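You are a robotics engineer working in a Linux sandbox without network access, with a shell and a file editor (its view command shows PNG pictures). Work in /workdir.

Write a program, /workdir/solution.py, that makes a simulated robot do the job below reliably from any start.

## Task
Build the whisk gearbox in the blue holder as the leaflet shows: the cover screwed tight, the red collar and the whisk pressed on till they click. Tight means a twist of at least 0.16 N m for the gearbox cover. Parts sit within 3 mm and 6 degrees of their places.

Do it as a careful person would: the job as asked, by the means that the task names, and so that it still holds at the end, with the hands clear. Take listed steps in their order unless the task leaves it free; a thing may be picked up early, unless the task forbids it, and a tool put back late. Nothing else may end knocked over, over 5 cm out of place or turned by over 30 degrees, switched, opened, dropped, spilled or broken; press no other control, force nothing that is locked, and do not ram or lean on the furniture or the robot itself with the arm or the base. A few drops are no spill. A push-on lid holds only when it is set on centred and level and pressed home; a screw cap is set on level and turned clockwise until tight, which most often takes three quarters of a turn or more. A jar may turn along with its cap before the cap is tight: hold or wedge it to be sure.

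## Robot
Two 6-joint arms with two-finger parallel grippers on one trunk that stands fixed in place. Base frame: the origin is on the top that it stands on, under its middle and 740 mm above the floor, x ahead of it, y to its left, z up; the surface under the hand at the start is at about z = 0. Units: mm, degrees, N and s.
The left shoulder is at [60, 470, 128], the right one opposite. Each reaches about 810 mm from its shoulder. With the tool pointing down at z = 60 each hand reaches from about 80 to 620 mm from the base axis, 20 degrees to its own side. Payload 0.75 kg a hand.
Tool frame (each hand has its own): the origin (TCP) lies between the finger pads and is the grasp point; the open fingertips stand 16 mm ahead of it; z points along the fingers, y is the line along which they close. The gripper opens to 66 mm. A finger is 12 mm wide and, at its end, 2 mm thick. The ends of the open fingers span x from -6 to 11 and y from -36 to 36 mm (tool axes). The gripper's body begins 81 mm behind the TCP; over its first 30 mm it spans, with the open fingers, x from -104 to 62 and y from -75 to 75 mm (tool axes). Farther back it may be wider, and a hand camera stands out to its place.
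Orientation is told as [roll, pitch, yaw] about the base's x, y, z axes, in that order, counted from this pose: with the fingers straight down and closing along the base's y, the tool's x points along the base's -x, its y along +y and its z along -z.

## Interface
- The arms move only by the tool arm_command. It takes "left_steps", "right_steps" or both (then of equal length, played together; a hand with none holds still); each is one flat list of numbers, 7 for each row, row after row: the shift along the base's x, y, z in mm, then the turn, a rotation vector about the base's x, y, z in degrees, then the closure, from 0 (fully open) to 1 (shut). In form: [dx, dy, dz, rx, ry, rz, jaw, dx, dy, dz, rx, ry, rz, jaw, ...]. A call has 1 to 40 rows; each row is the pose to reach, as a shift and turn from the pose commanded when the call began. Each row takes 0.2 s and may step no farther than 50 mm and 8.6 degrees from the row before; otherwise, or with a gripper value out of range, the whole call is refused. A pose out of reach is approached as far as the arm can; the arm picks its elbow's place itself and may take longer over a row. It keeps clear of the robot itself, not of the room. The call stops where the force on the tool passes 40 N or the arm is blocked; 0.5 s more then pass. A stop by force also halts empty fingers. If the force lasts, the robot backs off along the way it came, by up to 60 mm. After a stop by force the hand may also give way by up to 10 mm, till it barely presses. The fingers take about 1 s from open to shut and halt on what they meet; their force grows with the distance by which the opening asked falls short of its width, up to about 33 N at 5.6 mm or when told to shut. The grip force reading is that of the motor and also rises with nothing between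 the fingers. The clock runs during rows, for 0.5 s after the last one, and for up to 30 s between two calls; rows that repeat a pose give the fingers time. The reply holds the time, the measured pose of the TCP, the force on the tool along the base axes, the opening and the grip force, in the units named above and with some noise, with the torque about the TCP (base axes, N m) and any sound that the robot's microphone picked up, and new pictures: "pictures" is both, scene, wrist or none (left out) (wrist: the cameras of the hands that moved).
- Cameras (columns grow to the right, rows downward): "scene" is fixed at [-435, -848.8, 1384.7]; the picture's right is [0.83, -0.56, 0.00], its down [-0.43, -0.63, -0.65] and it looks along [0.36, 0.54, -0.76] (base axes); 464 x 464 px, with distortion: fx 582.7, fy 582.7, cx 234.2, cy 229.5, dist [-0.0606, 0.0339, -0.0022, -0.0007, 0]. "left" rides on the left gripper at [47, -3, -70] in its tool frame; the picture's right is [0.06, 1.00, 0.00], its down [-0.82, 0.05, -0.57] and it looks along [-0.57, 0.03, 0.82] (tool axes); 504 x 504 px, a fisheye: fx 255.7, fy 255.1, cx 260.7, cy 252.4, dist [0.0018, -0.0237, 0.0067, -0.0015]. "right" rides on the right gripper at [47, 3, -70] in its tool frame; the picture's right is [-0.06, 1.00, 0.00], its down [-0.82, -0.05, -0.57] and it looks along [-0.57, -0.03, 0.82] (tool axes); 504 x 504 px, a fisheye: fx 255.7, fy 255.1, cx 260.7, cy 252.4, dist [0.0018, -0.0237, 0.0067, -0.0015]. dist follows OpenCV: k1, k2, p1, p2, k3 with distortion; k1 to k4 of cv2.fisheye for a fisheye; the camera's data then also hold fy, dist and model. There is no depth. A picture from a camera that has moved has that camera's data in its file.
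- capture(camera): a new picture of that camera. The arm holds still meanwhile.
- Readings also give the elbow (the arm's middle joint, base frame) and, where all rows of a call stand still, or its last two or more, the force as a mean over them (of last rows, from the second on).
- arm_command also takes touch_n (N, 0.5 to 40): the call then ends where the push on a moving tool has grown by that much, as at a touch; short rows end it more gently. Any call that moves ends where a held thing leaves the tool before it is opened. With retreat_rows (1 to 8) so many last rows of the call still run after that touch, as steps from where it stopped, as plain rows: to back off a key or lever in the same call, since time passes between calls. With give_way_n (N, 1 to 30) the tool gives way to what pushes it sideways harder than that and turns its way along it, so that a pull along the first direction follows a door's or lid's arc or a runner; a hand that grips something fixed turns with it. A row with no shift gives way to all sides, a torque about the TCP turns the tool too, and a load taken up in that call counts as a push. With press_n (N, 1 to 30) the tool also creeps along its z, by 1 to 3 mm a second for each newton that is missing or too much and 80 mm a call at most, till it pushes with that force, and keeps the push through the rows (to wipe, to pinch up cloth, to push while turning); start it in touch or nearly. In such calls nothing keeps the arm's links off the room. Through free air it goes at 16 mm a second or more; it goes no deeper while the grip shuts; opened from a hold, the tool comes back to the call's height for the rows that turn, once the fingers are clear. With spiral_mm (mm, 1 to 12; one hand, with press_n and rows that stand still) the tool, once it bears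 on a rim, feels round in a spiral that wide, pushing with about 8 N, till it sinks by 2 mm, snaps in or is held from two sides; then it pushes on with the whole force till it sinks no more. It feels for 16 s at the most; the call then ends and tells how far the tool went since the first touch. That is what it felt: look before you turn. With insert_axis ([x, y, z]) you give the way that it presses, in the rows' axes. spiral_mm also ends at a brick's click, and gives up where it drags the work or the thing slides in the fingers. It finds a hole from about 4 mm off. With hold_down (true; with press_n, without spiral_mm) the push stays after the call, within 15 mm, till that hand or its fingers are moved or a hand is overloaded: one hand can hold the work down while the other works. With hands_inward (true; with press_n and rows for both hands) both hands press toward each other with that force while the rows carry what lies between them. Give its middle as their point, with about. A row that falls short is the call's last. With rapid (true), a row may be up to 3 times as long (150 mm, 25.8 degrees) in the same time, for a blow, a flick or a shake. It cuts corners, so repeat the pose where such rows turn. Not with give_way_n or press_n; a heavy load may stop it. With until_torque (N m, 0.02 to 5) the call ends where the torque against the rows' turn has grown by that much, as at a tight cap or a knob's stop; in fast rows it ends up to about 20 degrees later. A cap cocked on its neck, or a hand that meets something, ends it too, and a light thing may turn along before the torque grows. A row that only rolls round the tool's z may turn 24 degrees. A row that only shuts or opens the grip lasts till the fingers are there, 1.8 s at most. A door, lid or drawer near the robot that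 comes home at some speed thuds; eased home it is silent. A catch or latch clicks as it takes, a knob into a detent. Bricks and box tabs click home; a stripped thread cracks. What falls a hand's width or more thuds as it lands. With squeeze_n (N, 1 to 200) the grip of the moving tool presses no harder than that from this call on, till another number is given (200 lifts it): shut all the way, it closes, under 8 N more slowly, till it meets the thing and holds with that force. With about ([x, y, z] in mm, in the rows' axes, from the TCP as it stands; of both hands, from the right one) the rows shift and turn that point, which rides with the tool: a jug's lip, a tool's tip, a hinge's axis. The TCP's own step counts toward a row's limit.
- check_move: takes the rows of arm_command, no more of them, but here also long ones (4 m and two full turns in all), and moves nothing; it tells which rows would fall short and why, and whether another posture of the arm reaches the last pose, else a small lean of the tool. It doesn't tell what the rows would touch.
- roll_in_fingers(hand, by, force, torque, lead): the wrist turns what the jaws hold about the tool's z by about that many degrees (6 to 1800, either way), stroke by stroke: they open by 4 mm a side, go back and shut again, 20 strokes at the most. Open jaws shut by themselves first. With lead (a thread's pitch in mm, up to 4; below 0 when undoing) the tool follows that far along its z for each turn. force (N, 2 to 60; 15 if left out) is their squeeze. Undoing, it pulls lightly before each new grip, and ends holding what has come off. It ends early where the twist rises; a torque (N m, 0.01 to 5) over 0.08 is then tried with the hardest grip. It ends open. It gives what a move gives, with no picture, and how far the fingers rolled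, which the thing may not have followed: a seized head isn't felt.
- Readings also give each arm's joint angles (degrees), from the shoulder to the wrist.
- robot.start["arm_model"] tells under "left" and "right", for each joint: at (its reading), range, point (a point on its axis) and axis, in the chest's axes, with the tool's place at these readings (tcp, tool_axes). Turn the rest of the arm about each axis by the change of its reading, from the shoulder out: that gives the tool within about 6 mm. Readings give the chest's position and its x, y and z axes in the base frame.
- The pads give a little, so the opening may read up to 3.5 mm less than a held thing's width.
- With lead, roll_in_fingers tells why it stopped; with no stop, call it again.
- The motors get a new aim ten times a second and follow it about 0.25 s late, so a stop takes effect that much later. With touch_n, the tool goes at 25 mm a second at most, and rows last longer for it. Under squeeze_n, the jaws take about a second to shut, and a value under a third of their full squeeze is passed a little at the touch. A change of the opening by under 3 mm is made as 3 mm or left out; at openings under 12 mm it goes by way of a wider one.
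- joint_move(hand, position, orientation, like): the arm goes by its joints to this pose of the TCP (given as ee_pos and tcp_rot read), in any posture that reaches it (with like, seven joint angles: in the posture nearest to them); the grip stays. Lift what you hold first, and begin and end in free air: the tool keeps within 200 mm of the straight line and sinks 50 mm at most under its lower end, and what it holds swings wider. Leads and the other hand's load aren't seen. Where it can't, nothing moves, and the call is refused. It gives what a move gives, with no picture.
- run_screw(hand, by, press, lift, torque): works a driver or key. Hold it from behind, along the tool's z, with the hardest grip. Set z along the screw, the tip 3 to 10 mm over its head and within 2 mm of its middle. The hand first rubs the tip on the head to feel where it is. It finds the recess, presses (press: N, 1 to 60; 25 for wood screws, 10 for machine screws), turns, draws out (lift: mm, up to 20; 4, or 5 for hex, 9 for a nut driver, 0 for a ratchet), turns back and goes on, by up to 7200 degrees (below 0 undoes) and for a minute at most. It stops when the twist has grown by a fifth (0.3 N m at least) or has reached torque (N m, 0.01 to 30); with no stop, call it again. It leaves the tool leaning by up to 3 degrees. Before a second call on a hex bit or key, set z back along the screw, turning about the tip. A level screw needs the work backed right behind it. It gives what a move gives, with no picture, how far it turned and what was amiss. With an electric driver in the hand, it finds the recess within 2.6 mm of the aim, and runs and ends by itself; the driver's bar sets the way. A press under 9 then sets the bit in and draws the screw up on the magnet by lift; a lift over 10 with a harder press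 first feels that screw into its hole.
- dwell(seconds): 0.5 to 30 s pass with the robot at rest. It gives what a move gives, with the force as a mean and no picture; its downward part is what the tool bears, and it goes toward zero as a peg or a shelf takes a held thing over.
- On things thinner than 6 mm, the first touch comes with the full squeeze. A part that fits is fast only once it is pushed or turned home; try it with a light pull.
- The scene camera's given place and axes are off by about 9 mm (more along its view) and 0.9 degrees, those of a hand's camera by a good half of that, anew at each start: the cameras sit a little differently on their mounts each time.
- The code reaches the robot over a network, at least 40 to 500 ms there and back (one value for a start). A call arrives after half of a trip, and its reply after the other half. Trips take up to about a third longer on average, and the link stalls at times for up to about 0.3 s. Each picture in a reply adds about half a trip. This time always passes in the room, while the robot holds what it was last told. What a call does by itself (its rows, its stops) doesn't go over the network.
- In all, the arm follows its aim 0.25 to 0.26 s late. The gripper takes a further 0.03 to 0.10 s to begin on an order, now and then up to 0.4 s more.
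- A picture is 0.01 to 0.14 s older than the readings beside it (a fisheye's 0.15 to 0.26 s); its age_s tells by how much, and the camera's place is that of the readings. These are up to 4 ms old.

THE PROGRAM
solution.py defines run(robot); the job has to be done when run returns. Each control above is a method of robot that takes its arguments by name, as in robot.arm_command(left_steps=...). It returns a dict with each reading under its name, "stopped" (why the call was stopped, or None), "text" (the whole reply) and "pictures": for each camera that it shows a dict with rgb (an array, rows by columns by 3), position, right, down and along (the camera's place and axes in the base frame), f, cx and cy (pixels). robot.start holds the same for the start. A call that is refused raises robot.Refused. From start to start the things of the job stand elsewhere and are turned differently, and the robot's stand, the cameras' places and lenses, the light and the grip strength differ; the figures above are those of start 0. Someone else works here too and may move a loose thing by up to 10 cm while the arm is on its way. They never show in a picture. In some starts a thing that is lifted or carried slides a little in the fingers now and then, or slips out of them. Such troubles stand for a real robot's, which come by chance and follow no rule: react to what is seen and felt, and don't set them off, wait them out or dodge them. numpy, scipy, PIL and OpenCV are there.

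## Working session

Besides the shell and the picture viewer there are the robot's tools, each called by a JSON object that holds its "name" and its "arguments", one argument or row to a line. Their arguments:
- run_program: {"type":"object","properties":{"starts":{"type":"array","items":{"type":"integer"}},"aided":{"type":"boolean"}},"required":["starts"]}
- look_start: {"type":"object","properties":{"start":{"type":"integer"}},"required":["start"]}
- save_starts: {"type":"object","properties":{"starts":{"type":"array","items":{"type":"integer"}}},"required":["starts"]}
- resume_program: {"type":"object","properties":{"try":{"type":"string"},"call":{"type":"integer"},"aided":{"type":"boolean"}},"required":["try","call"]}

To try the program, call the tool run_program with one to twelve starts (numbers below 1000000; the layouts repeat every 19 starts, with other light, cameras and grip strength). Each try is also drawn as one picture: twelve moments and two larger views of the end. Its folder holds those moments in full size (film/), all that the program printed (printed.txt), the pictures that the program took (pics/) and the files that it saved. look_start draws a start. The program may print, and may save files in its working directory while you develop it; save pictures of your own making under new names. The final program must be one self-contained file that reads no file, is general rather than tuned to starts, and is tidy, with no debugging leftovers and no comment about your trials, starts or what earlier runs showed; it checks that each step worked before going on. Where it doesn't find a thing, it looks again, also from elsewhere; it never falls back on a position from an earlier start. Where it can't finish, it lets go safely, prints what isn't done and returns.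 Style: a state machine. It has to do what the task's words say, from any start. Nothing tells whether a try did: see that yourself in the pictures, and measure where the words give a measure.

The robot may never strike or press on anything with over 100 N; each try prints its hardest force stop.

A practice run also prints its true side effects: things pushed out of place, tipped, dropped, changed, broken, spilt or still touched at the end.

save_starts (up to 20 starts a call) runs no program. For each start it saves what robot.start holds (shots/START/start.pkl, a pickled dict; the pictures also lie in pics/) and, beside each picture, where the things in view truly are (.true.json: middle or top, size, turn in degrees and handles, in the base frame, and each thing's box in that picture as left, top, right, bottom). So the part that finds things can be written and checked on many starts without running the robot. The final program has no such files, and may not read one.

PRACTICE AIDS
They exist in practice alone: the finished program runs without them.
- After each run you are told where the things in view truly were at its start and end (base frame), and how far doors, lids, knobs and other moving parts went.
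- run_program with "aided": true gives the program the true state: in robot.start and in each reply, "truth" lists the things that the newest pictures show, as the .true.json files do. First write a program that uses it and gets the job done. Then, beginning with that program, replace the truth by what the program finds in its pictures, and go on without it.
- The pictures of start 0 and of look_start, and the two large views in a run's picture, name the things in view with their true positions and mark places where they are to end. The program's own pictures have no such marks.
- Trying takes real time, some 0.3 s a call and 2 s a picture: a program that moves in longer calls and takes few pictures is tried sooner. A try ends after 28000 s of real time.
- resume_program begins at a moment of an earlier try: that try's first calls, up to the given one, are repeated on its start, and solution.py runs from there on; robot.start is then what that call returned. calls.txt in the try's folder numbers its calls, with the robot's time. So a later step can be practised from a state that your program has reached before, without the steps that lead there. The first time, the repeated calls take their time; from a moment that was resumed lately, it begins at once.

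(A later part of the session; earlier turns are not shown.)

```bash
cd /workdir; cat src/70_build.py
```

```text
# ---------------------------------------------------------------- the state machine

SPINS = np.arange(-180, 180, 15)
DITHER = (0, -1, 1, -2, 2)
LOOKOUTS = [np.array([x, y, 0.0]) for x in (40, 220, 400) for y in range(-360, 361, 180)]
ROLLS = np.add.outer([0, 180], [0, -5, 5, -10, 10, -18, 18, -28, 28]).ravel()
GRASP_MARGINS = {18: 0.0, 11: 1.5, 6: 8.0, 2: 120.0}
RELOCATION = 400.0
MOST_TROUBLES = 14
COVER_SQUEEZE, COVER_TWIST = 20, 0.3

# A pose that an arm may go to with its fingers so far open, the poses that it must reach from there, and what it is for.
Option = collections.namedtuple('Option', 'cost arm opening goal onward plan', defaults=((), None))


def back(tool, distance):
    """The tool's pose drawn back along the fingers."""
    return tool + -distance * tool.R[:, 2]


def crowding(points, obstacles):
    """The cost of coming so near to the obstacles and the bench."""
    room = np.r_[obstacles.clearances(points), points[:, 2].min()]
    return (60 / (room + 0.5) ** 2).sum() if room.min() > -0.3 else np.inf


class Build:
    """Each state does one thing, checks it and returns the next state, or raises Trouble."""

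    def __init__(self, robot):
        self.robot, self.bench = robot, Bench()
        self.arms = [Arm(robot, side, self.bench) for side in ('left', 'right')]
        self.arm, self.thing = self.arms[0], None
        self.held, self.direct = None, True
        self.spin, self.shift, self.nudge = 0.0, np.zeros(3), np.zeros(3)
        self.landings, self.first_hold = 0, None
        self.stroke, self.turned, self.stalls = [], 0, 0
        self.pressing, self.standing = None, False
        self.last_seen = LOOKOUTS[7]
        self.troubles, self.chance = 0, np.random.default_rng(0)

    def run(self):
        state = self.survey
        while state:
            try:
                state = state() if self.troubles <= MOST_TROUBLES else self.finish()
            except (Trouble, self.robot.Refused) as trouble:
                state = self.recover(trouble)

    @property
    def wanted(self):
        """The parts that are still to be set, in their order."""
        return [part for part, _ in STEPS[len(self.bench.built):]]

    @property
    def part(self):
        return self.thing.part

    def target(self, height):
        """The pose of the next part at this height over its place."""
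        return self.bench.holder.pose @ Pose(STEPS[len(self.bench.built)][1] + height * Z)

    def next_step(self):
        built = self.bench.built
        if built and not built[-1].done:
            return self.reach_cover if built[-1].part is COVER else self.reach_top
        return self.approach if self.wanted else self.finish

    def complete(self):
        """Books the last part as done."""
        thing = self.bench.built[-1]
        thing.done, thing.local = True, thing.local.at_height(HOMES.get(thing.part, thing.part.seat))
        self.troubles = 0
        return self.next_step

    # -------------------------------------------------------- getting about

    def go_home(self, arm):
        self.arm = arm
        if not arm.travel(arm.home, self.bench.obstacles()):
            raise Trouble('an arm finds no way home')

    def go_to_best(self, options):
        """Goes to the cheapest option that can be reached, with the other arm out of the way.

        After troubles, chance has a say, so that the same thing is not tried over and over.
        """
        options = sorted((option for option in options if option.cost < np.inf),
                         key=lambda option: option.cost + 2 * self.troubles * self.chance.random())
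        for _ in range(30):
            if not options:
                break
            best = options[0]
            for other in self.arms:
                if other is not best.arm and length(other.tool.p - other.home.p) > 60:
                    self.go_home(other)
            self.arm, best.arm.asked_opening = best.arm, min(best.opening, FULL_OPENING)
            if self.arm.travel(best.goal, self.bench.obstacles(), best.onward, look=True):
                return best
            options = [option for option in options if option.arm is not best.arm or np.abs(best.goal.gap(option.goal)).max() > 11]
        raise OutOfReach('no arm can get there')

    def view_of(self, place, distance, arms, twist=0.0):
        """Looks at the place from above and between the fingers."""
        obstacles, outline, options = self.bench.obstacles(), hand_outline(FULL_OPENING), []
        for arm in arms:
            sight = arm.eye.in_tool().p + distance * unit(Z - 0.4 * X)
            for axes, lean in ((tool_axes(yaw, -lean), lean) for yaw in SPINS[::2] for lean in (0, 15, 30)):
                pose = Pose(place - axes @ sight, axes)
                cost = arm.awkwardness(pose, 0, twist * arm.sign) + (lean / 15) ** 2 + (arm is not self.arm)
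                options.append(Option(cost + crowding(pose(outline) - 15 * Z, obstacles), arm, FULL_OPENING, pose))
        return self.go_to_best(options).arm.look(afresh=True)

    # -------------------------------------------------------- finding

    def survey(self):
        """Looks over the bench, finds the fixtures and the parts, and calibrates both arms at the holder."""
        bench, views = self.bench, [arm.look(afresh=True) for arm in self.arms]
        for count, (x, y, pitch) in enumerate(((330, 220, 0), (200, 220, 20), (400, 130, 0), (260, 320, 10))):
            for self.arm in self.arms * (count < 2 or not all(fixture.known for fixture in bench.fixtures)):
                if self.arm.travel(Pose([x, y * self.arm.sign, 230], tool_axes(0, pitch)), Obstacles(bench.robot), look=True):
                    views.append(self.arm.look(afresh=True))
        if not bench.holder.known:
            raise Trouble('the holder is not in sight')
        bench.survey(self.wanted, views)
        for arm in self.arms:
            for distance, twist in ((250, -30), (165, 40)):
                views.append(self.view_of(bench.holder.pose([0, 0, 30]), distance, [arm], twist))
        bench.survey(self.wanted, views)
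        bench.surveyed = True
        return self.approach

    def search(self):
        """Looks for the next part from one place after another, beginning where it was last seen."""
        bench, views = self.bench, []
        for place in [self.last_seen * (1 - Z)] + sorted(LOOKOUTS, key=lambda place: length(place - self.last_seen)):
            try:
                view = self.view_of(place, 250, self.arms)
            except OutOfReach:
                continue
            bench.forget_absent(view)
            views.append(view.without(*(thing.shape.hull(thing.pose) for thing in bench.loose if thing.part is not WHISK)))
            if bench.find(self.wanted, views[-3:], SURE):
                return self.inspect if self.wanted[0].fallen else self.approach
        if not bench.find(self.wanted, views, LIKELY):
            bench.refuted = []
        self.troubles += 3
        raise Trouble(f'the {self.wanted[0].name} is not clearly to be seen anywhere')

    def inspect(self):
        """Looks from close above at a part that was found anew, to see whether it has fallen over."""
        self.thing = next(thing for thing in self.bench.loose if thing.part is self.wanted[0])
        if not self.bench.confirm(self.thing, self.view_of(self.thing.pose(9 * Z), 135, self.arms), 12):
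            self.bench.refute(self.thing)
            raise Trouble(f'what looked like the {self.part.name} is something else')
        return self.approach

    # -------------------------------------------------------- taking

    def placings(self, arm, held, spins):
        """The cost of each way of setting the part home, held like this and turned by each of the spins."""
        part, obstacles = self.part, self.bench.obstacles(self.thing)
        outline, rise = hand_outline(part.width + 8), part.meet + 18 - part.release
        poses = [spun(self.target(part.release), spin) @ held.inverse() for spin in spins]
        return np.array([arm.awkwardness(pose, rise) + crowding(pose(outline), obstacles) for pose in poses])

    def grasps(self):
        """The ways to take the thing; their plans are its pose in the hand, and whether it can be set home like that."""
        part, obstacles, options = self.part, self.bench.obstacles(self.thing), []
        between = np.vstack([finger_outline(opening, [0]) for opening in (0, part.width / 2, part.width)])
        outlines = {margin: np.vstack([hand_outline(part.width + margin), between]) for margin in GRASP_MARGINS}
        for arm, (lean, lean_cost) in itertools.product(self.arms, part.leans.items()):
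            held = part.held(lean)
            placings = self.placings(arm, held, SPINS) if part is self.wanted[0] else np.full(len(SPINS), np.inf)
            for index, spin in enumerate(SPINS if abs(self.thing.pose.R[2, 2]) > 0.9 else ROLLS):
                grasp = spun(self.thing.pose, spin) @ held.inverse()
                cost, margin = min((crowding(grasp(outlines[key]), obstacles) + extra, key) for key, extra in GRASP_MARGINS.items())
                if cost < np.inf:
                    placing = (placings[index % 8::8] if part is DECK else placings).min()
                    cost += arm.awkwardness(grasp, 50) + lean_cost + (grasp.R[2, 1] / 0.1) ** 2 + min(placing, RELOCATION)
                    hover = back(grasp, 45 if part is WHISK else max(28, part.shape.height - part.grip + 12))
                    plan = spun(held, -spin), placing < RELOCATION
                    options.append(Option(cost, arm, part.width + max(margin, 6), hover, [grasp], plan))
        return options

    def still_there(self, span):
        """Looks at the thing, and tells whether it shows within about span of where it was."""
        axis, self.last_seen = self.thing.pose.R[:, 2], self.thing.pose.p
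        shows = self.bench.confirm(self.thing, self.arm.look(), span)
        if axis @ self.thing.pose.R[:, 2] < 0.9:
            raise Trouble(f'the {self.part.name} has fallen over')
        return shows

    def approach(self):
        """Takes a hand over the next part, or over the whisk if that is in the way, and looks whether it is still there."""
        loose = sorted(self.bench.loose, key=lambda thing: length(thing.pose.p - self.bench.holder.pose.p))
        things = [thing for thing in loose if thing.part is self.wanted[0]]
        if not things:
            return self.search
        whisks = [thing for thing in loose if thing.part is WHISK and thing not in things]
        towering = [thing for thing in whisks if is_upright(thing.pose)]
        near = [thing for thing in whisks if Obstacles(thing.shape.obstacles(thing.pose)).clearances(things[0].pose.p).min() < 40]
        for self.thing in towering + things + near:
            try:
                self.held, self.direct = self.go_to_best(self.grasps()).plan
            except OutOfReach:
                continue
            if self.still_there(12):
                return self.close_in
            self.bench.refute(self.thing)
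            raise Trouble(f'the {self.part.name} is not where it was seen')
        self.last_seen = things[0].pose.p
        self.bench.refute(things[0])
        raise Trouble(f'no hand can take the {self.wanted[0].name}')

    def close_in(self):
        """Brings the fingertips close to the part, and looks once more."""
        hand = self.thing.pose @ self.held.inverse()
        self.arm.move(back(hand, 12), 5, look=True)
        self.still_there(4)
        if is_upright(self.thing.pose):
            self.held = Pose(self.held.p, hand.R.T @ self.thing.pose.R)
        return self.grasp

    def grasp(self):
        """Goes down round the part, shuts the fingers and measures how the part sits in them."""
        arm, part = self.arm, self.part
        self.bench.loose.remove(self.thing)
        arm.settle(self.thing.pose @ self.held.inverse(), (1.5, min(2.5, (arm.opening - part.width) / 4), 1.2))
        arm.set_opening(0, look=True)
        if not -3.5 < arm.opening - part.width < 2:
            raise Trouble(f'the fingers shut to {arm.opening:.0f} mm on the {part.name}')
        self.held = arm.tool.inverse() @ self.thing.pose
        arm.load = part.shape.hull(self.held)
        self.measure_hold(arm.look(), anew=True)
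        return self.carry if self.direct else self.put_down

    def measure_hold(self, view, anew=False):
        """Measures where the part sits in the hand; unless anew, it is where it was or has slid down its axis."""
        arm, part, shape = self.arm, self.part, self.thing.shape
        if arm.opening < part.width - 4:
            raise Trouble(f'the {part.name} has left the fingers')
        axis = unit(self.held.R[:, 2] * [1, 0, 1])
        across = Pose(FINGERTIP - part.depth * Z, np.array([np.cross(Y, axis), Y, axis]).T)
        along = Pose(across.p, across.R @ turn(-90 * Y))
        held = Pose(self.held.p * [1, 0, 1], turn_onto(self.held.R[:, 2], axis) @ self.held.R if part is DECK else across.R)

        def locate(slide, frame, *spans):
            return shape.locate(view, arm.tool @ (held + -slide * axis), spans, arm.tool @ frame)[0]

        if part is WHISK or (shape is part.fallen and not shape.facing(arm.tool @ held, view.pose.p)):
            pose = locate(0, along, 7, 0.2, 0.05, 0.01, 0.1, 1)
        else:
            pose = locate(0, across, 4 if anew else 1, 0.2, 0.1)
            slid = pose if anew else locate(5.5, along, 3.5, 0.2, 0.1)
            pose = shape.gauged(view, slid if shape.presence(view, slid) > shape.presence(view, pose) + 0.1 else pose)
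        self.held = arm.tool.inverse() @ (by_pins(view, pose, 15) if part is DECK else pose)
        arm.load = shape.hull(self.held)

    def put_down(self):
        """Sets the held part down on a free spot, from where it can be taken anew."""
        arm, thing, obstacles = self.arm, self.thing, self.bench.obstacles()
        outline, options = hand_outline(self.part.width + 14), []
        for (cost, pose), spin in itertools.product(self.bench.free_spots(thing), (0, 180)):
            hand = spun(pose, spin) @ self.held.inverse()
            cost += crowding(hand(outline) + Z, obstacles)
            if cost < np.inf and thing.shape is self.part.fallen:
                anew = spun(pose, 180) @ self.part.held(RIGHTING_LEAN).inverse()
                cost += min(RELOCATION, crowding(anew(outline), obstacles) + min(either.awkwardness(anew, 50) for either in self.arms))
            if cost < np.inf:
                options.append(Option(cost + arm.awkwardness(hand, 50), arm, 0, hand + 20 * Z, [hand], pose))
        best = self.go_to_best(options)
        arm.look()
        arm.move(best.onward[0] + -Z, 2, contact=True)
        thing.pose = best.plan
        self.bench.loose.append(thing)
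        self.let_go(self.part.width + 14, 35)
        self.troubles += not self.direct
        return self.next_step

    # -------------------------------------------------------- setting

    def hand_at(self, height):
        return spun(self.target(height) + self.nudge, self.spin + 4 * DITHER[self.landings]) @ self.held.inverse()

    def miss(self):
        """How far the part's foot is from where it is meant to meet the build."""
        return (self.arm.tool @ self.held).p - self.target(self.part.meet).p - self.nudge

    def carry(self):
        """Takes the part over its place."""
        spins, options = [0, 120, 240] if self.part is DECK else SPINS, []
        self.shift, self.nudge, self.landings, self.bench.clicked = np.zeros(3), np.zeros(3), 0, False
        costs = [self.placings(self.arm, self.held + -lift * self.held.R[:, 2], spins) + 200 * lift for lift in (0, 2, 5)]
        for self.spin, cost in zip(spins, np.min(costs, 0)):
            options.append(Option(cost, self.arm, 0, self.hand_at(self.part.meet + 18), [self.hand_at(self.part.release)], self.spin))
        self.spin = self.go_to_best(options).plan
        return self.aim

    def sight(self, anew=False):
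        """Measures the part and what it goes onto; after a miss the aim is set a little nearer or farther."""
        view = self.arm.look()
        self.measure_hold(view, anew)
        if self.part in CARRIERS:
            shift = self.bench.shift_of(CARRIERS[self.part], view.without(view.tool(self.arm.load)))
            self.shift = self.shift if shift is None else shift
        line_of_sight = unit((self.target(0).p - view.pose.p) * (1 - Z))
        self.nudge = self.shift + line_of_sight * DITHER[self.landings] * (1.3 if self.part is WHISK else 0.7)

    def aim(self):
        """Comes down in ever shorter steps, correcting at each."""
        arm, part = self.arm, self.part
        self.first_hold = self.held if self.landings < 2 else self.first_hold
        self.sight(anew=self.landings > 0)
        if self.landings and part is not WHISK and length(np.cross(self.held.p - self.first_hold.p, self.held.R[:, 2])) > 1.1:
            raise Trouble(f'the {part.name} has tilted in the fingers')
        for count in range(10):
            aside, above = length(self.miss()[:2]), self.miss()[2]
            if above < 5.5 and aside < 0.7 + 0.05 * count:
                return self.land
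            above = max(0.45 * above, min(3.5, above - 0.6)) if above > 2 else 7
            arm.move(self.hand_at(part.meet + above), 3, look=count == 0)
            if count == 0:
                self.sight()
            elif self.miss()[2] > above + 4:
                break
        return self.lift_again

    def land(self):
        """Lowers the part, and tells by the height it gets to whether it went on."""
        arm, part = self.arm, self.part
        lowest = part.release - (3 if part.release == part.seat else 0.5)
        for height in dict.fromkeys([max(lowest, part.meet - 10), lowest]):
            arm.move(self.hand_at(height), 2, look=True, contact=True)
            arm.look()
            allowed = max(height + 3.5, part.release + SLACKS.get(part, 2.5))
            if self.miss()[2] > min(-1.5 if part is WHISK else -2.5, allowed - part.meet) or length(self.miss()[:2]) > 3:
                return self.lift_again
        return self.push_in if part is WHISK else self.release

    def push_in(self):
        """Pushes the whisk's shank down to its catch, so that it stands by itself."""
        for push in (6, 11):
            self.arm.follow([self.hand_at(WHISK.seat - 3)] * 6, look=True, contact=True, push=push)
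            self.measure_hold(self.arm.look())
            if self.bench.clicked or self.miss()[2] < WHISK.seat + 0.7 - WHISK.meet:
                return self.release
        return self.release if self.miss()[2] < -3.2 else self.lift_again

    def lift_again(self):
        """Lifts the part off the build, for another try at setting it."""
        self.arm.move(self.hand_at(self.part.meet + 14), 4, look=True)
        if self.landings + 1 == len(DITHER):
            raise Trouble(f'the {self.part.name} does not go on')
        self.landings += 1
        return self.aim

    def release(self):
        """Lets go, draws back and looks whether the part is in its place."""
        bench, part = self.bench, self.part
        bench.built.append(Built(part, bench.holder, bench.holder.pose.inverse() @ self.target(part.seat)))
        bench.built[-1].done = part not in HOMES
        self.let_go(part.width + (4.5 if part is PINION else 9), 45 if part is WHISK else max(30, part.shape.height - part.grip + 15))
        if part is not WHISK and bench.showing(bench.built[-1], self.arm.look()) < 0.2:
            self.give_up_last()
        return self.complete if bench.built[-1].done or (part in PRESS_OPENINGS and bench.clicked) else self.next_step

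    def give_up_last(self):
        """The last part is not where it was set, and has to be found again."""
        thing = self.bench.built.pop()
        self.last_seen = thing.pose.p
        raise Trouble(f'the {thing.part.name} is not in its place')

    def let_go(self, opening, distance):
        arm, self.arm.load = self.arm, None
        arm.move(arm.tool)
        arm.set_opening(opening)
        if arm.opening < arm.asked_opening - 3:
            raise Trouble('the fingers do not open')
        arm.move(back(arm.tool, distance), 5, look=True)

    # -------------------------------------------------------- fastening

    def reach_cover(self):
        """Takes a hand round the cover where it can turn it the farthest in one stroke."""
        obstacles, outline, options = self.bench.obstacles(*self.bench.built), hand_outline(FULL_OPENING), []
        axis = Pose(self.bench.holder.pose.p).at_height(COVER.seat - 3)
        for arm, (lean, lean_cost) in itertools.product(self.arms, COVER.leans.items()):
            poses = 2 * [spun(axis, spin) @ COVER.held(lean).inverse() for spin in range(360, 0, -5)]
            costs = np.tile([arm.awkwardness(pose, 50) + crowding(pose(outline), obstacles) for pose in poses[:72]], 2)
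            for most in (39, 20):
                cost, first, count = min((costs[first:first + count].mean() + 200 / count, first, count)
                                         for first in range(72) for count in range(8, most, 3))
                options.append(Option(cost + lean_cost, arm, FULL_OPENING, back(poses[first], 50), poses[first:first + count]))
        self.stroke, self.stalls = self.go_to_best(options).onward, 0
        self.arm.look()
        self.arm.move(self.stroke[0], 5)
        return self.screw

    def screw(self):
        """Turns the cover by one stroke; it is tight once the twist has stopped two strokes running."""
        arm = self.arm
        arm.settle(self.stroke[0], (1.5, 1.5, 2.5))
        arm.set_opening(0, COVER_SQUEEZE)
        if abs(arm.opening - COVER.width) > 3:
            raise Trouble('the fingers miss the cover')
        arm.follow(self.stroke[1:], contact=True, push=3, until_torque=COVER_TWIST)
        reached = np.argmin([length(pose.gap(arm.tool)[3:]) for pose in self.stroke])
        self.turned += 5 * reached
        self.stalls = (self.stalls * (reached < 4) + 1) * bool(arm.reply['stopped'])
        if self.turned > 2500 or (self.stalls == 2 and self.turned < 270):
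            raise Trouble('the cover does not run down its thread')
        if self.stalls == 2:
            self.let_go(FULL_OPENING, 50)
            return self.complete
        arm.set_opening(FULL_OPENING)
        arm.follow(self.stroke[reached::-1])
        return self.screw

    def reach_top(self):
        """Takes the fingertips over the part that is to be pressed home; on the collar they stand across their last line."""
        thing, options = self.bench.built[-1], []
        opening, top = PRESS_OPENINGS[thing.part], thing.pose + thing.shape.height * Z
        obstacles, outline = self.bench.obstacles(*self.bench.built), hand_outline(opening)
        for arm, (lean, lean_cost), spin in itertools.product(self.arms, PRESS_LEANS.items(), SPINS):
            tip = FINGERTIP if lean == 0 else FINGER_OUTLINE[1 if lean > 0 else 2] * [1, 0, 1]
            pose = spun(top, spin) @ Pose(tip, tool_axes(0, -lean).T).inverse()
            cost = arm.awkwardness(pose, 20) + crowding(pose(outline), obstacles) + lean_cost + (arm is not self.arm)
            cost += 5 * (thing.part is COLLAR) * (pose.R[:, 1] @ self.arm.tool.R[:, 1]) ** 2
            options.append(Option(cost, arm, opening, pose + 22 * Z, [pose]))
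        self.pressing = self.go_to_best(options).onward[0]
        view = self.arm.look()
        crown = thing.shape.crown(view, thing.pose) if thing.part is WHISK else None
        self.standing = crown is not None
        self.pressing += crown if self.standing else 0
        return self.press

    def press(self):
        """Pushes on the part's top, harder each time, till it clicks."""
        arm, bench = self.arm, self.bench
        arm.settle(self.pressing + 5 * Z, (1, 1, 2))
        for push in range(12, 50, 6):
            arm.follow([self.pressing + -2 * Z] * 9, rest=2, contact=True, push=push)
            missed = self.pressing.p[2] - arm.tool.p[2] > 10
            if bench.clicked or missed or arm.reading('force')[2] > 31:
                break
        arm.move(self.pressing + 20 * Z, 5)
        if bench.clicked:
            return self.complete
        if missed and not self.standing:
            self.give_up_last()
        raise Trouble(f'the {bench.built[-1].part.name} does not click')

    # -------------------------------------------------------- troubles, and the end

    def recover(self, trouble):
        """Counts the trouble against the present step."""
        print('Trouble:', trouble)
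        self.troubles += 1
        return self.back_off

    def holds(self):
        """Whether the part is in the fingers; if it has slipped out, it will be looked for below the hand."""
        if self.arm.load is not None and self.arm.opening < self.part.width - 4:
            self.arm.load, self.last_seen = None, self.arm.tool(FINGERTIP)
        return self.arm.load is not None

    def back_off(self):
        """Gets the hand into free air, so that the step can begin afresh."""
        arm = self.arm
        arm.stand()
        if self.holds():
            return self.put_down
        outline = arm.tool(hand_outline(arm.opening))
        if arm.opening > arm.asked_opening + 3:
            self.let_go(arm.opening + 9, 30)
        elif min(self.bench.obstacles().clearances(outline).min(), outline[:, 2].min() - 15) < 8:
            with contextlib.suppress(Trouble):
                arm.move(back(arm.tool, 25), 5)
        return self.next_step if self.bench.surveyed else self.survey

    def finish(self):
        """Sets down what is held, clears the hands and tells what is not done."""
        clearing = [self.put_down] * self.holds() + [self.back_off] * (self.troubles > MOST_TROUBLES)
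        for action in clearing + [functools.partial(self.go_home, arm) for arm in self.arms]:
            try:
                action()
            except (Trouble, self.robot.Refused) as trouble:
                print('Trouble:', trouble)
        left = [f'fasten the {thing.part.name}' for thing in self.bench.built if not thing.done]
        left += [f'set the {part.name}' for part in self.wanted]
        print('Not done: ' + ', '.join(left) if left else 'The gearbox is built.')


def run(robot):
    Build(robot).run()
```

```bash
cd /workdir; cat src/50_parts.py src/55_kit.py
```

```text
# ---------------------------------------------------------------- parts

def silhouette(eye, centre, radius, low, high, colour, count=12):
    """The two sides of an upright cylinder, as seen from the eye."""
    spread = np.arccos(min(1.0, radius / length((eye - centre)[:2]))) / RAD
    feet = {side: centre + radius * towards(heading(eye - centre) + side * spread) for side in (1, -1)}
    return Edges.join(*(Edges.line(*(foot + np.outer([low, high][::side], Z)), colour, count, 1) for side, foot in feet.items()))


def pin_outlines(eye, pins):
    """The outlines of the deck's pins, as seen from the eye."""
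    outlines = []
    for pin in pins:
        foot, cap = Edges.circle(1.9, 16, ANY, 12, pin), Edges.circle(1.7, 25, ANY, 12, pin)
        outlines += [foot[foot.wall_seen(eye) > 0], cap[cap.wall_seen(eye) < 0.1]]
        outlines += [silhouette(eye, pin, 1.9, 15.5, 25, ANY, 6)] if length((eye - pin)[:2]) > 15 else []
    return Edges.join(*outlines)


def by_pins(view, pose, span):
    """The deck's pose, turned by up to span degrees so that its x points to a pin."""
    eye, angles = pose.inverse()(view.pose.p), np.arange(-span, span, 1.0)
    scores = [view.contrast(pin_outlines(eye, Holder.PINS @ turn(angle * Z).T).placed(pose), np.zeros((1, 3)))[0] for angle in angles]
    return spun(pose, angles[np.convolve(scores, np.hanning(9), 'same').argmax()])


class Shape:
    """A round part that stands with its foot at z = 0.

    drums: radius and top of its stacked cylinders; face: inner and outer radius, height and shade of its main face;
    rings: circles that show all round; rims: circles that show only where the wall below them is hidden;
    feet: the same, where the wall above them shows; rough: circles too ragged to measure by;
    walls: radius, bottom, top and colour of sides that show against the bench; pins: where pins stand on it;
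    gauge: how much its size in one view is to be trusted for its distance, from 0 to 1.
    """

    def __init__(self, drums, face, rings=(), rims=(), feet=(), rough=(), walls=(), pins=(), blur=0.6, gauge=0.0):
        self.drums, self.face, self.walls, self.pins, self.blur, self.gauge = drums, face, walls, pins, blur, gauge
        self.rings, self.rims, self.feet, self.rough = ([Edges.circle(*circle) for circle in group]
                                                        for group in (rings, rims, feet, rough))
        self.radius, self.height = max(radius for radius, _ in drums), drums[-1][1]

    def groups(self, pose, eye, rough):
        """The edges that show from the eye, feature by feature."""
        eye = pose.inverse()(eye)
        groups = self.rings + [rim[rim.wall_seen(eye) < 0.03] for rim in self.rims]
        groups += [foot[foot.wall_seen(eye) > 0.03] for foot in self.feet] + (self.rough if rough else [])
        groups += [pin_outlines(eye, self.pins)] if len(self.pins) else []
        for radius, low, high, colour in self.walls:
            groups += [silhouette(eye, np.zeros(3), radius, low, high, colour)] * bool(length(eye[:2]) > 2 * radius)
        for radius, top in self.drums:
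            groups = [edges[(length(edges.points[:, :2]) < radius + 0.5)
                            | ~behind_cylinder(edges.points, eye, np.zeros(3), radius + 1, top)] for edges in groups]
        return [edges.placed(pose) for edges in groups if len(edges)]

    def hull(self, pose):
        feet = [0.0] + [top for _, top in self.drums]
        return pose(np.vstack([Edges.circle(radius + 1, z, ANY, 16).points
                               for (radius, top), foot in zip(self.drums, feet) for z in (foot, top)]))

    def obstacles(self, pose):
        return [Obstacle(pose, pose.p[2] + top, radius=radius) for radius, top in self.drums]

    def resting(self, place, direction, heights):
        """The pose in which it rests at the place; heights gives what lies below."""
        return Pose(place, turn(direction * Z)).at_height(heights(place))

    def likeness(self, rgb):
        """How like the main face these colours are, from 0 to 1."""
        red, green, blue = np.moveaxis(np.log(rgb + 8), -1, 0)
        shade = np.array(self.face[3])
        spread = 0.13 + 0.3 * length(shade[:2])
        return np.exp(-0.5 * (((red - green - shade[0]) ** 2 + (blue - green - shade[1]) ** 2) / spread ** 2
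                              + ((green - shade[2]) / 0.45) ** 2))

    def candidates(self, views, heights, obstacles):
        """Poses in which the part may stand, going by its main face alone."""
        inner, outer, height, _ = self.face
        above = Map(views, height + 3, 1.5 if outer < 20 else 2.5)
        radius = length(above.offsets(outer))
        score = above.mean(self.likeness(above.rgb), (radius >= inner) & (radius <= outer - 0.6))
        score *= above.along(Edges.circle(outer, 0, ANY))
        poses = [self.resting(place, 0, heights) for place in above.peaks(score, 24, outer)]
        return [pose for pose in poses if obstacles.clearances(self.hull(pose + 4 * Z)).min() > -4.5][:8]

    def colouring(self, view, pose):
        """How well the main face's colour shows at this pose, from 0 to 1."""
        inner, outer, height, _ = self.face
        pixels = view.project(pose(Edges.circle((inner + outer) / 2, height, ANY, 24).points))
        return np.sort(self.likeness(view.colours(pixels[None])[0]) * view.is_clear(pixels))[8:].mean()

    def presence(self, view, pose):
        """How well the part's edges and colour show at this pose, from 0 to 1."""
        shares = [view.contrast(edges, np.zeros((1, 3)))[0] for edges in self.groups(pose, view.pose.p, True)]
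        return float(np.sqrt(self.colouring(view, pose)) * np.prod(np.maximum(shares, 0.02)) ** (1 / len(shares)))

    def boldest(self, view, pose):
        """How well the best of its long edges shows at this pose, from 0 to 1."""
        groups = [edges for edges in self.groups(pose, view.pose.p, True) if len(edges) > 15]
        return max((view.contrast(edges, np.zeros((1, 3)))[0] for edges in groups), default=0.0)

    def refit(self, view, pose, heights, span):
        """The pose within about span of this one in which the part rests in the view."""
        return self.locate(view, pose, (span, span, 0.1))[0]

    def sized(self, view, pose):
        """The pose at the distance that the part's size tells, and the share of its edges that fit there."""
        for _ in range(3):
            pose, fit = self.locate(view, pose, (1, 1, 3), pose)
        return pose, fit

    def gauged(self, view, pose):
        """The pose moved towards the distance that the part's size tells; a large difference is trusted more."""
        shift = self.sized(view, pose)[0].p - pose.p if self.gauge else np.zeros(3)
        distance = min(length(shift), 12)
        return pose + unit(shift) * (self.gauge * distance + 0.5 * max(0, distance - 3))

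    def locate(self, view, pose, spans, frame=None):
        """Finds the part near the pose; gives its pose and the share of its edges that fit.

        spans: how far it may be shifted along the frame's axes and, if there are six, turned about them.
        It is searched for along the first two, and then measured along all.
        """
        frame = frame or Pose(pose.p)
        grids = np.meshgrid(*(0.5 * np.arange(-int(2 * span), int(2 * span) + 1) for span in spans[:2]))
        offsets = np.stack([grid.ravel() for grid in grids], 1) @ frame.R.T[:2]
        scores = sum(view.contrast(edges, offsets) for edges in self.groups(pose, view.pose.p, True))
        offset = offsets[(scores - 1e-4 * length(offsets)).argmax()]
        pose, frame, view = pose + offset, frame + offset, view.blurred(self.blur)
        local, stiffness, change = frame.inverse() @ pose, np.diag(np.minimum(spans, 3.0) ** -2), np.zeros(6)
        for reach in (4, 3, 2, 2):
            edges = view.visible(Edges.join(*self.groups(pose, view.pose.p, False)))
            if len(edges) < 10:
                return pose, 0.0
            distance, slope, found = view.match(edges, reach, 4)
            slope = np.c_[slope @ frame.R, np.cross(edges.points - frame.p, slope) @ frame.R * RAD][:, :len(spans)]
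            weight = edge_weights(distance, found, reach)
            change[:len(spans)] += np.linalg.solve(stiffness + slope.T @ (slope * weight[:, None]),
                                                   slope.T @ (weight * distance) - stiffness @ change[:len(spans)])
            pose = frame @ Pose(change[:3], turn(change[3:])) @ local
        return pose, float((found & (np.abs(distance) < 0.8)).mean())


class Rod(Shape):
    """A slim round part that may lie on its side; its z runs from its tip.

    PROFILE: places along it and its radii there; BALANCE: the place where its weight acts;
    SIDES: radius, start, end, colour and number of points of the stretches whose sides show;
    STEPS: radius, place, colour and number of points of their ends; SLACK: how far a rough fit may be off along it.
    """

    PROFILE = BALANCE = SIDES = STEPS = SLACK = None

    def radii(self, along):
        return np.interp(along, *self.PROFILE)

    def hull(self, pose):
        return pose(np.vstack([Edges.circle(radius + 1, z, ANY, 8).points for z, radius in self.PROFILE.T]))

    def obstacles(self, pose):
        along = np.arange(0, self.height - 3, 6.0)
        return [Obstacle(Pose(point), point[2] + radius, radius=radius + 1)
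                for point, radius in zip(pose(np.outer(along, Z)), self.radii(along + 3))]

    def resting(self, place, direction, heights):
        """The pose in which it lies with its balance point over the place."""
        along = np.arange(0.5, self.height, 1.0)
        under = heights(place * (1 - Z) + np.outer(along - self.BALANCE, towards(direction))) + np.minimum(self.radii(along), 20.7)
        rises = np.arange(-14, 14.1, 0.25)
        balance = (under - np.outer(np.sin(rises * RAD), along - self.BALANCE)).max(1)
        axes = turn(direction * Z) @ turn((90 - rises[balance.argmin()]) * Y)
        return Pose([place[0], place[1], balance.min()], axes) + -self.BALANCE * axes[:, 2]

    def groups(self, pose, eye, rough):
        eye = pose.inverse()(eye)
        groups = [silhouette(eye, np.zeros(3), *side) for side in self.SIDES]
        for radius, z, colour, count in self.STEPS:
            angles = heading(eye) + np.linspace(-55, 55, count)
            groups.append(Edges(radius * towards(angles) + z * Z, towards(angles + 90), colour))
        return [edges.placed(pose) for edges in groups]

    def climb(self, views, pose, heights, step):
        """The lying pose near this one in which it shows best."""
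        def rate(guess):
            return sum(self.presence(view, self.resting(guess, guess[2], heights)) for view in views)

        best, swing = np.r_[pose(self.BALANCE * Z)[:2], heading(pose.R[:, 2])], 140 / self.height * Z
        score = rate(best)
        while step > 0.4:
            along, across = towards([best[2], best[2] + 90])
            ways = np.array([2 * along, across, swing - 0.8 * across, swing + 0.5 * across])
            guesses = best + step * np.vstack([ways, -ways])
            scores = [rate(guess) for guess in guesses]
            if max(scores) > score + 1e-3:
                best, score = guesses[np.argmax(scores)], max(scores)
            else:
                step /= 2
        return self.resting(best, best[2], heights)

    def refit(self, view, pose, heights, span):
        if is_upright(pose):
            return self.locate(view, pose, (min(span, 6), min(span, 6), 0.5))[0]
        pose = self.climb([view], pose, heights, span / 4)
        frame = Pose(pose(0.3 * self.height * Z), pose.R @ turn(-90 * Y))
        return self.locate(view, pose, (self.SLACK, 2, 1, 0.01, 1, 2), frame)[0]


class FallenPinion(Rod):
    """The pinion on its side or on its head: a brass head on a steel shaft."""

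    PROFILE, BALANCE, SLACK = np.array([[0, 9, 9, 18], [2.3, 2.3, 6.3, 6.3]]), 12.0, 2
    BRASS = (RED - BLUE) / 2
    SIDES, STEPS = ((2.2, 0, 8.5, ANY, 6), (6.2, 9, 18, BRASS, 6)), ((1.5, 0, ANY, 3),)
    UNDERSIDE = [Edges.circle(6.15, 9, -BRASS - BRIGHT / 2), Edges.circle(2.3, 0, ANY, 24)]

    def __init__(self):
        super().__init__([(2.5, 9), (6.3, 18)], (3, 5.7, 13.5, None), blur=1.8)

    def likeness(self, rgb):
        return ramp(np.log((rgb[..., :2].min(-1) + 8) / (rgb[..., 2] + 8)), 0.05, 0.35)

    def facing(self, pose, eye):
        """1 if the eye sees it nearly along its axis from the head's end, -1 if from the tip's end, and 0 if from the side."""
        cosine = unit(eye - pose(self.BALANCE * Z)) @ pose.R[:, 2]
        return int(np.sign(cosine)) if abs(cosine) > np.cos(40 * RAD) else 0

    def groups(self, pose, eye, rough):
        end, local = self.facing(pose, eye), pose.inverse()(eye)
        if end < 0:
            return [ring.placed(pose) for ring in self.UNDERSIDE]
        groups = [] if end else super().groups(pose, eye, rough)
        for z, outward in ((9, -1), (18, 1)):
            side = np.sign(local[2] - z)
            rim = Edges.circle(6.0, z, side * self.BRASS, 48 if end else 20)
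            groups.append(rim[(rim.wall_seen(local) > 0) == (side != outward)].placed(pose))
        return [edges for edges in groups if len(edges)]

    def refit(self, view, pose, heights, span):
        """Seen along its axis, its size helps to tell its distance; seen along the bench, it keeps its distance."""
        if self.facing(pose, view.pose.p):
            pose = self.locate(view, pose, (span, span, 0.1), pose)[0]
            sized, fit = self.sized(view, pose)
            return pose + (fit > 0.6) * (sized.p - pose.p) / 2
        if pose.R[2, 2] < -0.9:
            across = Pose(pose.p, turn(heading(pose.p - view.pose.p) * Z) @ turn(90 * Y))
            return self.locate(view, pose, (min(span, 5), span, 0.1), across)[0]
        return super().refit(view, pose, heights, span)

    def lying(self, view, head, heights):
        """The pose in which its side shows best, with its head near the line of sight through this point."""
        place, around = view.onto(head, heights(head) + 6), np.vstack([Edges.circle(r, 0, ANY, 4 * r).points for r in range(1, 13)])
        for _ in range(4):
            brass = self.likeness(view.colours(view.project(place + around)[None])[0])
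            place = place + brass @ around / (brass.sum() + 1)
        guesses = [self.resting(place - 1.5 * towards(direction), direction, heights) for direction in range(0, 360, 15)]
        fits = (self.locate(view, guess, (1.5, 1.5, 0.1))[0] for guess in guesses)
        best = max((fit for fit in fits if not self.facing(fit, view.pose.p)), key=functools.partial(self.presence, view))
        return self.refit(view, best, heights, 4)

    def upturned(self, view, head, heights):
        """The pose in which it stands on its head, with that near the line of sight through this point."""
        return self.refit(view, Pose(view.onto(head, heights(head) + 9) + 9 * Z, turn(180 * X)), heights, 2)

    def colouring(self, view, pose):
        if self.facing(pose, view.pose.p):
            return super().colouring(view, pose)
        head, shaft = (view.colours(view.project(pose(np.outer(np.arange(*span), Z)))[None]) for span in ((11, 17), (1, 5)))
        return self.likeness(head).mean() * (1 - np.maximum(greenness(shaft), self.likeness(shaft)).mean())


class Whisk(Rod):
    """The whisk, from the tip of the shank to the top of the balloon."""

    PROFILE = np.array([[0, 11, 11, 16, 16, 55, 55, 75, 95, 105, 114, 123, 131, 137, 139],
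                        [2.4, 2.4, 5.0, 5.0, 6.85, 6.85, 4, 9.5, 17.5, 20.5, 21.5, 19.5, 14.5, 7, 1]])
    BALANCE, SLACK = 65.0, 18
    SIDES = ((2.4, 1, 11, ANY, 8), (5.0, 11, 16, ANY, 4), (6.85, 17, 48, ANY, 14))
    STEPS = ((1.9, 0, ANY, 5), (5.0, 11, ANY, 9), (6.4, 16, ANY, 11), (4.2, 55, ANY, 7))

    def __init__(self):
        super().__init__([(6.85, 55), (21.5, 139)], None)
        self.wires = self.meridians(np.arange(60, 136, 4.0), 36)
        self.star = self.meridians(np.array([131, 133, 135, 136.5, 137.5, 138.3]), 6)

    def meridians(self, along, apart):
        """Lines so many degrees apart that run along the balloon like its wires."""
        lines = np.array([self.radii(along)[:, None] * towards(angle) + along[:, None] * Z for angle in range(0, 360, apart)])
        return Edges(lines.reshape(-1, 3), unit(np.gradient(lines, axis=1)).reshape(-1, 3), ANY)

    def candidates(self, views, heights, obstacles):
        """Poses in which it may lie, going by the run of its wires."""
        above, directions = Map(views, 20, 2.0), np.arange(0, 360, 8)
        above.seen *= [obstacles.distances(row * (1 - Z)).min(0) > 4 for row in above.points]
        wires = self.wires[self.wires.points[:, 0] > -1]
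        scores = np.array([above.along(wires.placed(self.resting(np.zeros(3), direction, lambda points: 0)))
                           for direction in directions])
        poses = []
        for place in above.peaks(scores.max(0), 4, 25):
            direction = directions[scores[:, (above.points == place).all(-1)].argmax()]
            poses += [self.resting(place, direction, heights), self.resting(place + 80 * towards(direction), direction + 180, heights)]
        return poses

    def presence(self, view, pose):
        """How well the wires and the handle show at this pose, from 0 to 1."""
        wires, handle = (view.alignment(edges, np.zeros((1, 3)))[0]
                         for edges in (self.wires.placed(pose), Edges.join(*self.groups(pose, view.pose.p, True)[:3])))
        axis = view.project(pose(np.outer(np.arange(2, 55, 3), Z)))
        return 0.6 * wires + 0.4 * handle - 0.3 * greenness(view.colours(axis[None])).mean()

    def crown(self, view, pose):
        """How far the crossing of its wires lies beside where it would if it stood so; None if it does not show."""
        offsets = np.array([[x, y, 0] for x in np.arange(-12, 12.1, 0.75) for y in np.arange(-12, 12.1, 0.75)])
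        scores = view.alignment(self.star.placed(pose), offsets)
        return offsets[scores.argmax()] if scores.max() > 0.27 else None
LEANS = {lean: (lean / (10 if lean > 0 else 13)) ** 2 for lean in (0, 12, -12, 24, -24, 38, -38)}
RIGHTING_LEAN = -52


class Part:
    """What is known beforehand of one kind of part.

    shape: how it looks standing loose; fallen: how it looks on its side, if it can fall;
    seated: the features to measure it by in the build, if others go onto it;
    width, grip: where the fingertips take it, as its width there and the height above its foot;
    meet, seat, release: the height of its foot where it first meets the build, where it is home and where it is let go;
    leans: the angles between its axis and the fingers at which it can be held, each with its cost;
    depth: how far the fingertips pass the grip.
    """

    def __init__(self, name, shape, width, grip, meet, seat, release=None, leans=LEANS, depth=0, fallen=None, seated=None):
        self.name, self.shape, self.fallen, self.width, self.grip = name, shape, fallen, width, grip
        self.meet, self.seat, self.release, self.leans, self.depth = meet, seat, release or seat, leans, depth
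        self.seated = Shape(shape.drums, shape.face, **seated) if seated else shape

    def held(self, lean):
        """Its pose in the tool frame when it is held at this lean."""
        axes = tool_axes(0, -lean).T
        grip = max(self.grip, 2.5 + 5 * np.sin(abs(lean) * RAD))
        return Pose(FINGERTIP - self.depth * Z - grip * axes[:, 2], axes)


PINION = Part('brass pinion', Shape(
    [(2.5, 9), (6.3, 18)], (0, 5.7, 18, (0.2, -0.55, 5.1)),
    rings=[(6.03, 18, RED + BRIGHT)], blur=1.8, gauge=0.4), 12, 13, 36, 27, release=32,
    leans={**LEANS, -45: 30, RIGHTING_LEAN: 32, -68: 40, -90: 40, -112: 45, -130: 50, 128: 50, 135: 50, 142: 50}, fallen=FallenPinion())
WHITE_PLANET = Part('white planet gear', Shape(
    [(7.6, 9)], (2.8, 6.8, 9, (0, 0.03, 5.5)),
    rings=[(2.05, 9, -BRIGHT, 24)], rough=[(6.9, 9, BRIGHT + RED)]), 13, 2.5, 46, 36)
BELL = Part('yellow bell gear', Shape(
    [(22.5, 12), (6.3, 26)], (9, 22.5, 12, (0.1, -0.6, 5.35)),
    rims=[(22.5, 12, -BLUE, 72)]), 45, 5.5, 46, 36)
DECK = Part('pin deck', Shape(
    [(25.6, 16)], (9, 25.6, 16, (0, 0.04, 5.2)),
    rings=[(6.8, 16, -BRIGHT, 36)], rims=[(25.6, 16, ANY, 72)]), 51, 7, 52, 36,
    seated=dict(rims=[(25.6, 16, ANY, 72)], pins=Holder.PINS))
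BLACK_PLANET = Part('black planet gear', Shape(
    [(7.6, 9)], (2.8, 6.8, 9, (-0.08, 0.15, 4.25)),
    rims=[(6.9, 9, -BRIGHT)], feet=[(6.9, 0, -BRIGHT)], blur=1.8), 13, 2.5, 62, 52)
SPINDLE = Part('spindle gear', Shape(
    [(22.5, 12), (4.9, 40)], (9, 22.5, 12, (0, 0.04, 5.45)),
    rings=[(3.0, 40, -BRIGHT, 24)], rims=[(22.5, 12, ANY, 72)], walls=[(4.9, 14, 38, -BRIGHT)]), 45, 4.5, 62, 53,
    seated=dict(rings=[(21.95, 12, BRIGHT, 90)], feet=[(4.9, 12, -BRIGHT, 36)]))
BUSH = Part('brass bush', Shape(
    [(7.7, 9)], (5.2, 7.7, 9, (0.08, -0.38, 5.15)),
    rings=[(7.7, 9, -BLUE), (5.2, 9, BLUE, 32)]), 15, 2.5, 93, 65)
BEARING = Part('spindle bearing', Shape(
    [(11.7, 8)], (5.5, 11.2, 8, (-0.02, 0.05, 4.7)),
    rings=[(10.2, 8, -BRIGHT), (7.2, 8, BRIGHT, 36), (5.3, 8, -BRIGHT, 32)]), 23, 2.5, 93, 74)
COVER = Part('gearbox cover', Shape(
    [(28.5, 42), (23, 51), (15, 59), (10.5, 68)], (0, 28.5, 42, (0.02, 0.03, 4.1)),
    rings=[(5.2, 68, -3 * BRIGHT, 36)], rims=[(28.5, 42, -BRIGHT, 72)]), 57, 33, 52, 32)
COLLAR = Part('nose collar', Shape(
    [(15, 10.5)], (6.5, 14.6, 10.5, (0.95, 0.08, 4.5)),
    rings=[(5.8, 10.5, -RED, 36)], rims=[(14.8, 10.2, RED)], walls=[(15.1, 0, 8.5, RED)]), 29, 3, 94, 87,
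    seated=dict(rims=[(15, 10.2, RED)], walls=[(15.2, 0.5, 8.5, RED)]))
WHISK = Part('wire whisk', Whisk(), 13.5, 28, 93, 87, leans={46: 2.0, 54: 0.3, 62: 0.0, 70: 0.8, 78: 6.0, 90: 15.0}, depth=4.5)

# The leaflet's steps: each part, and its place in the holder's frame.
AXIS = np.zeros(3)
STEPS = [(PINION, AXIS), *((WHITE_PLANET, pin) for pin in Holder.PINS), (BELL, AXIS), (DECK, AXIS),
         *((BLACK_PLANET, pin) for pin in Holder.PINS), (SPINDLE, AXIS), (BUSH, AXIS), (BEARING, AXIS),
         (COVER, AXIS), (COLLAR, AXIS), (WHISK, AXIS)]
CARRIERS = {BLACK_PLANET: DECK, BUSH: SPINDLE, BEARING: SPINDLE, WHISK: COLLAR}
SLACKS = {COVER: 10, COLLAR: 4.5, WHISK: 4.5}
HOMES = {COVER: 26, COLLAR: 86, WHISK: 81}
PRESS_OPENINGS = {COLLAR: 17, WHISK: 12}
PRESS_LEANS = {**LEANS, 50: 25.0, -50: 20.0}
PARTS = list(dict.fromkeys(part for part, _ in STEPS))
```

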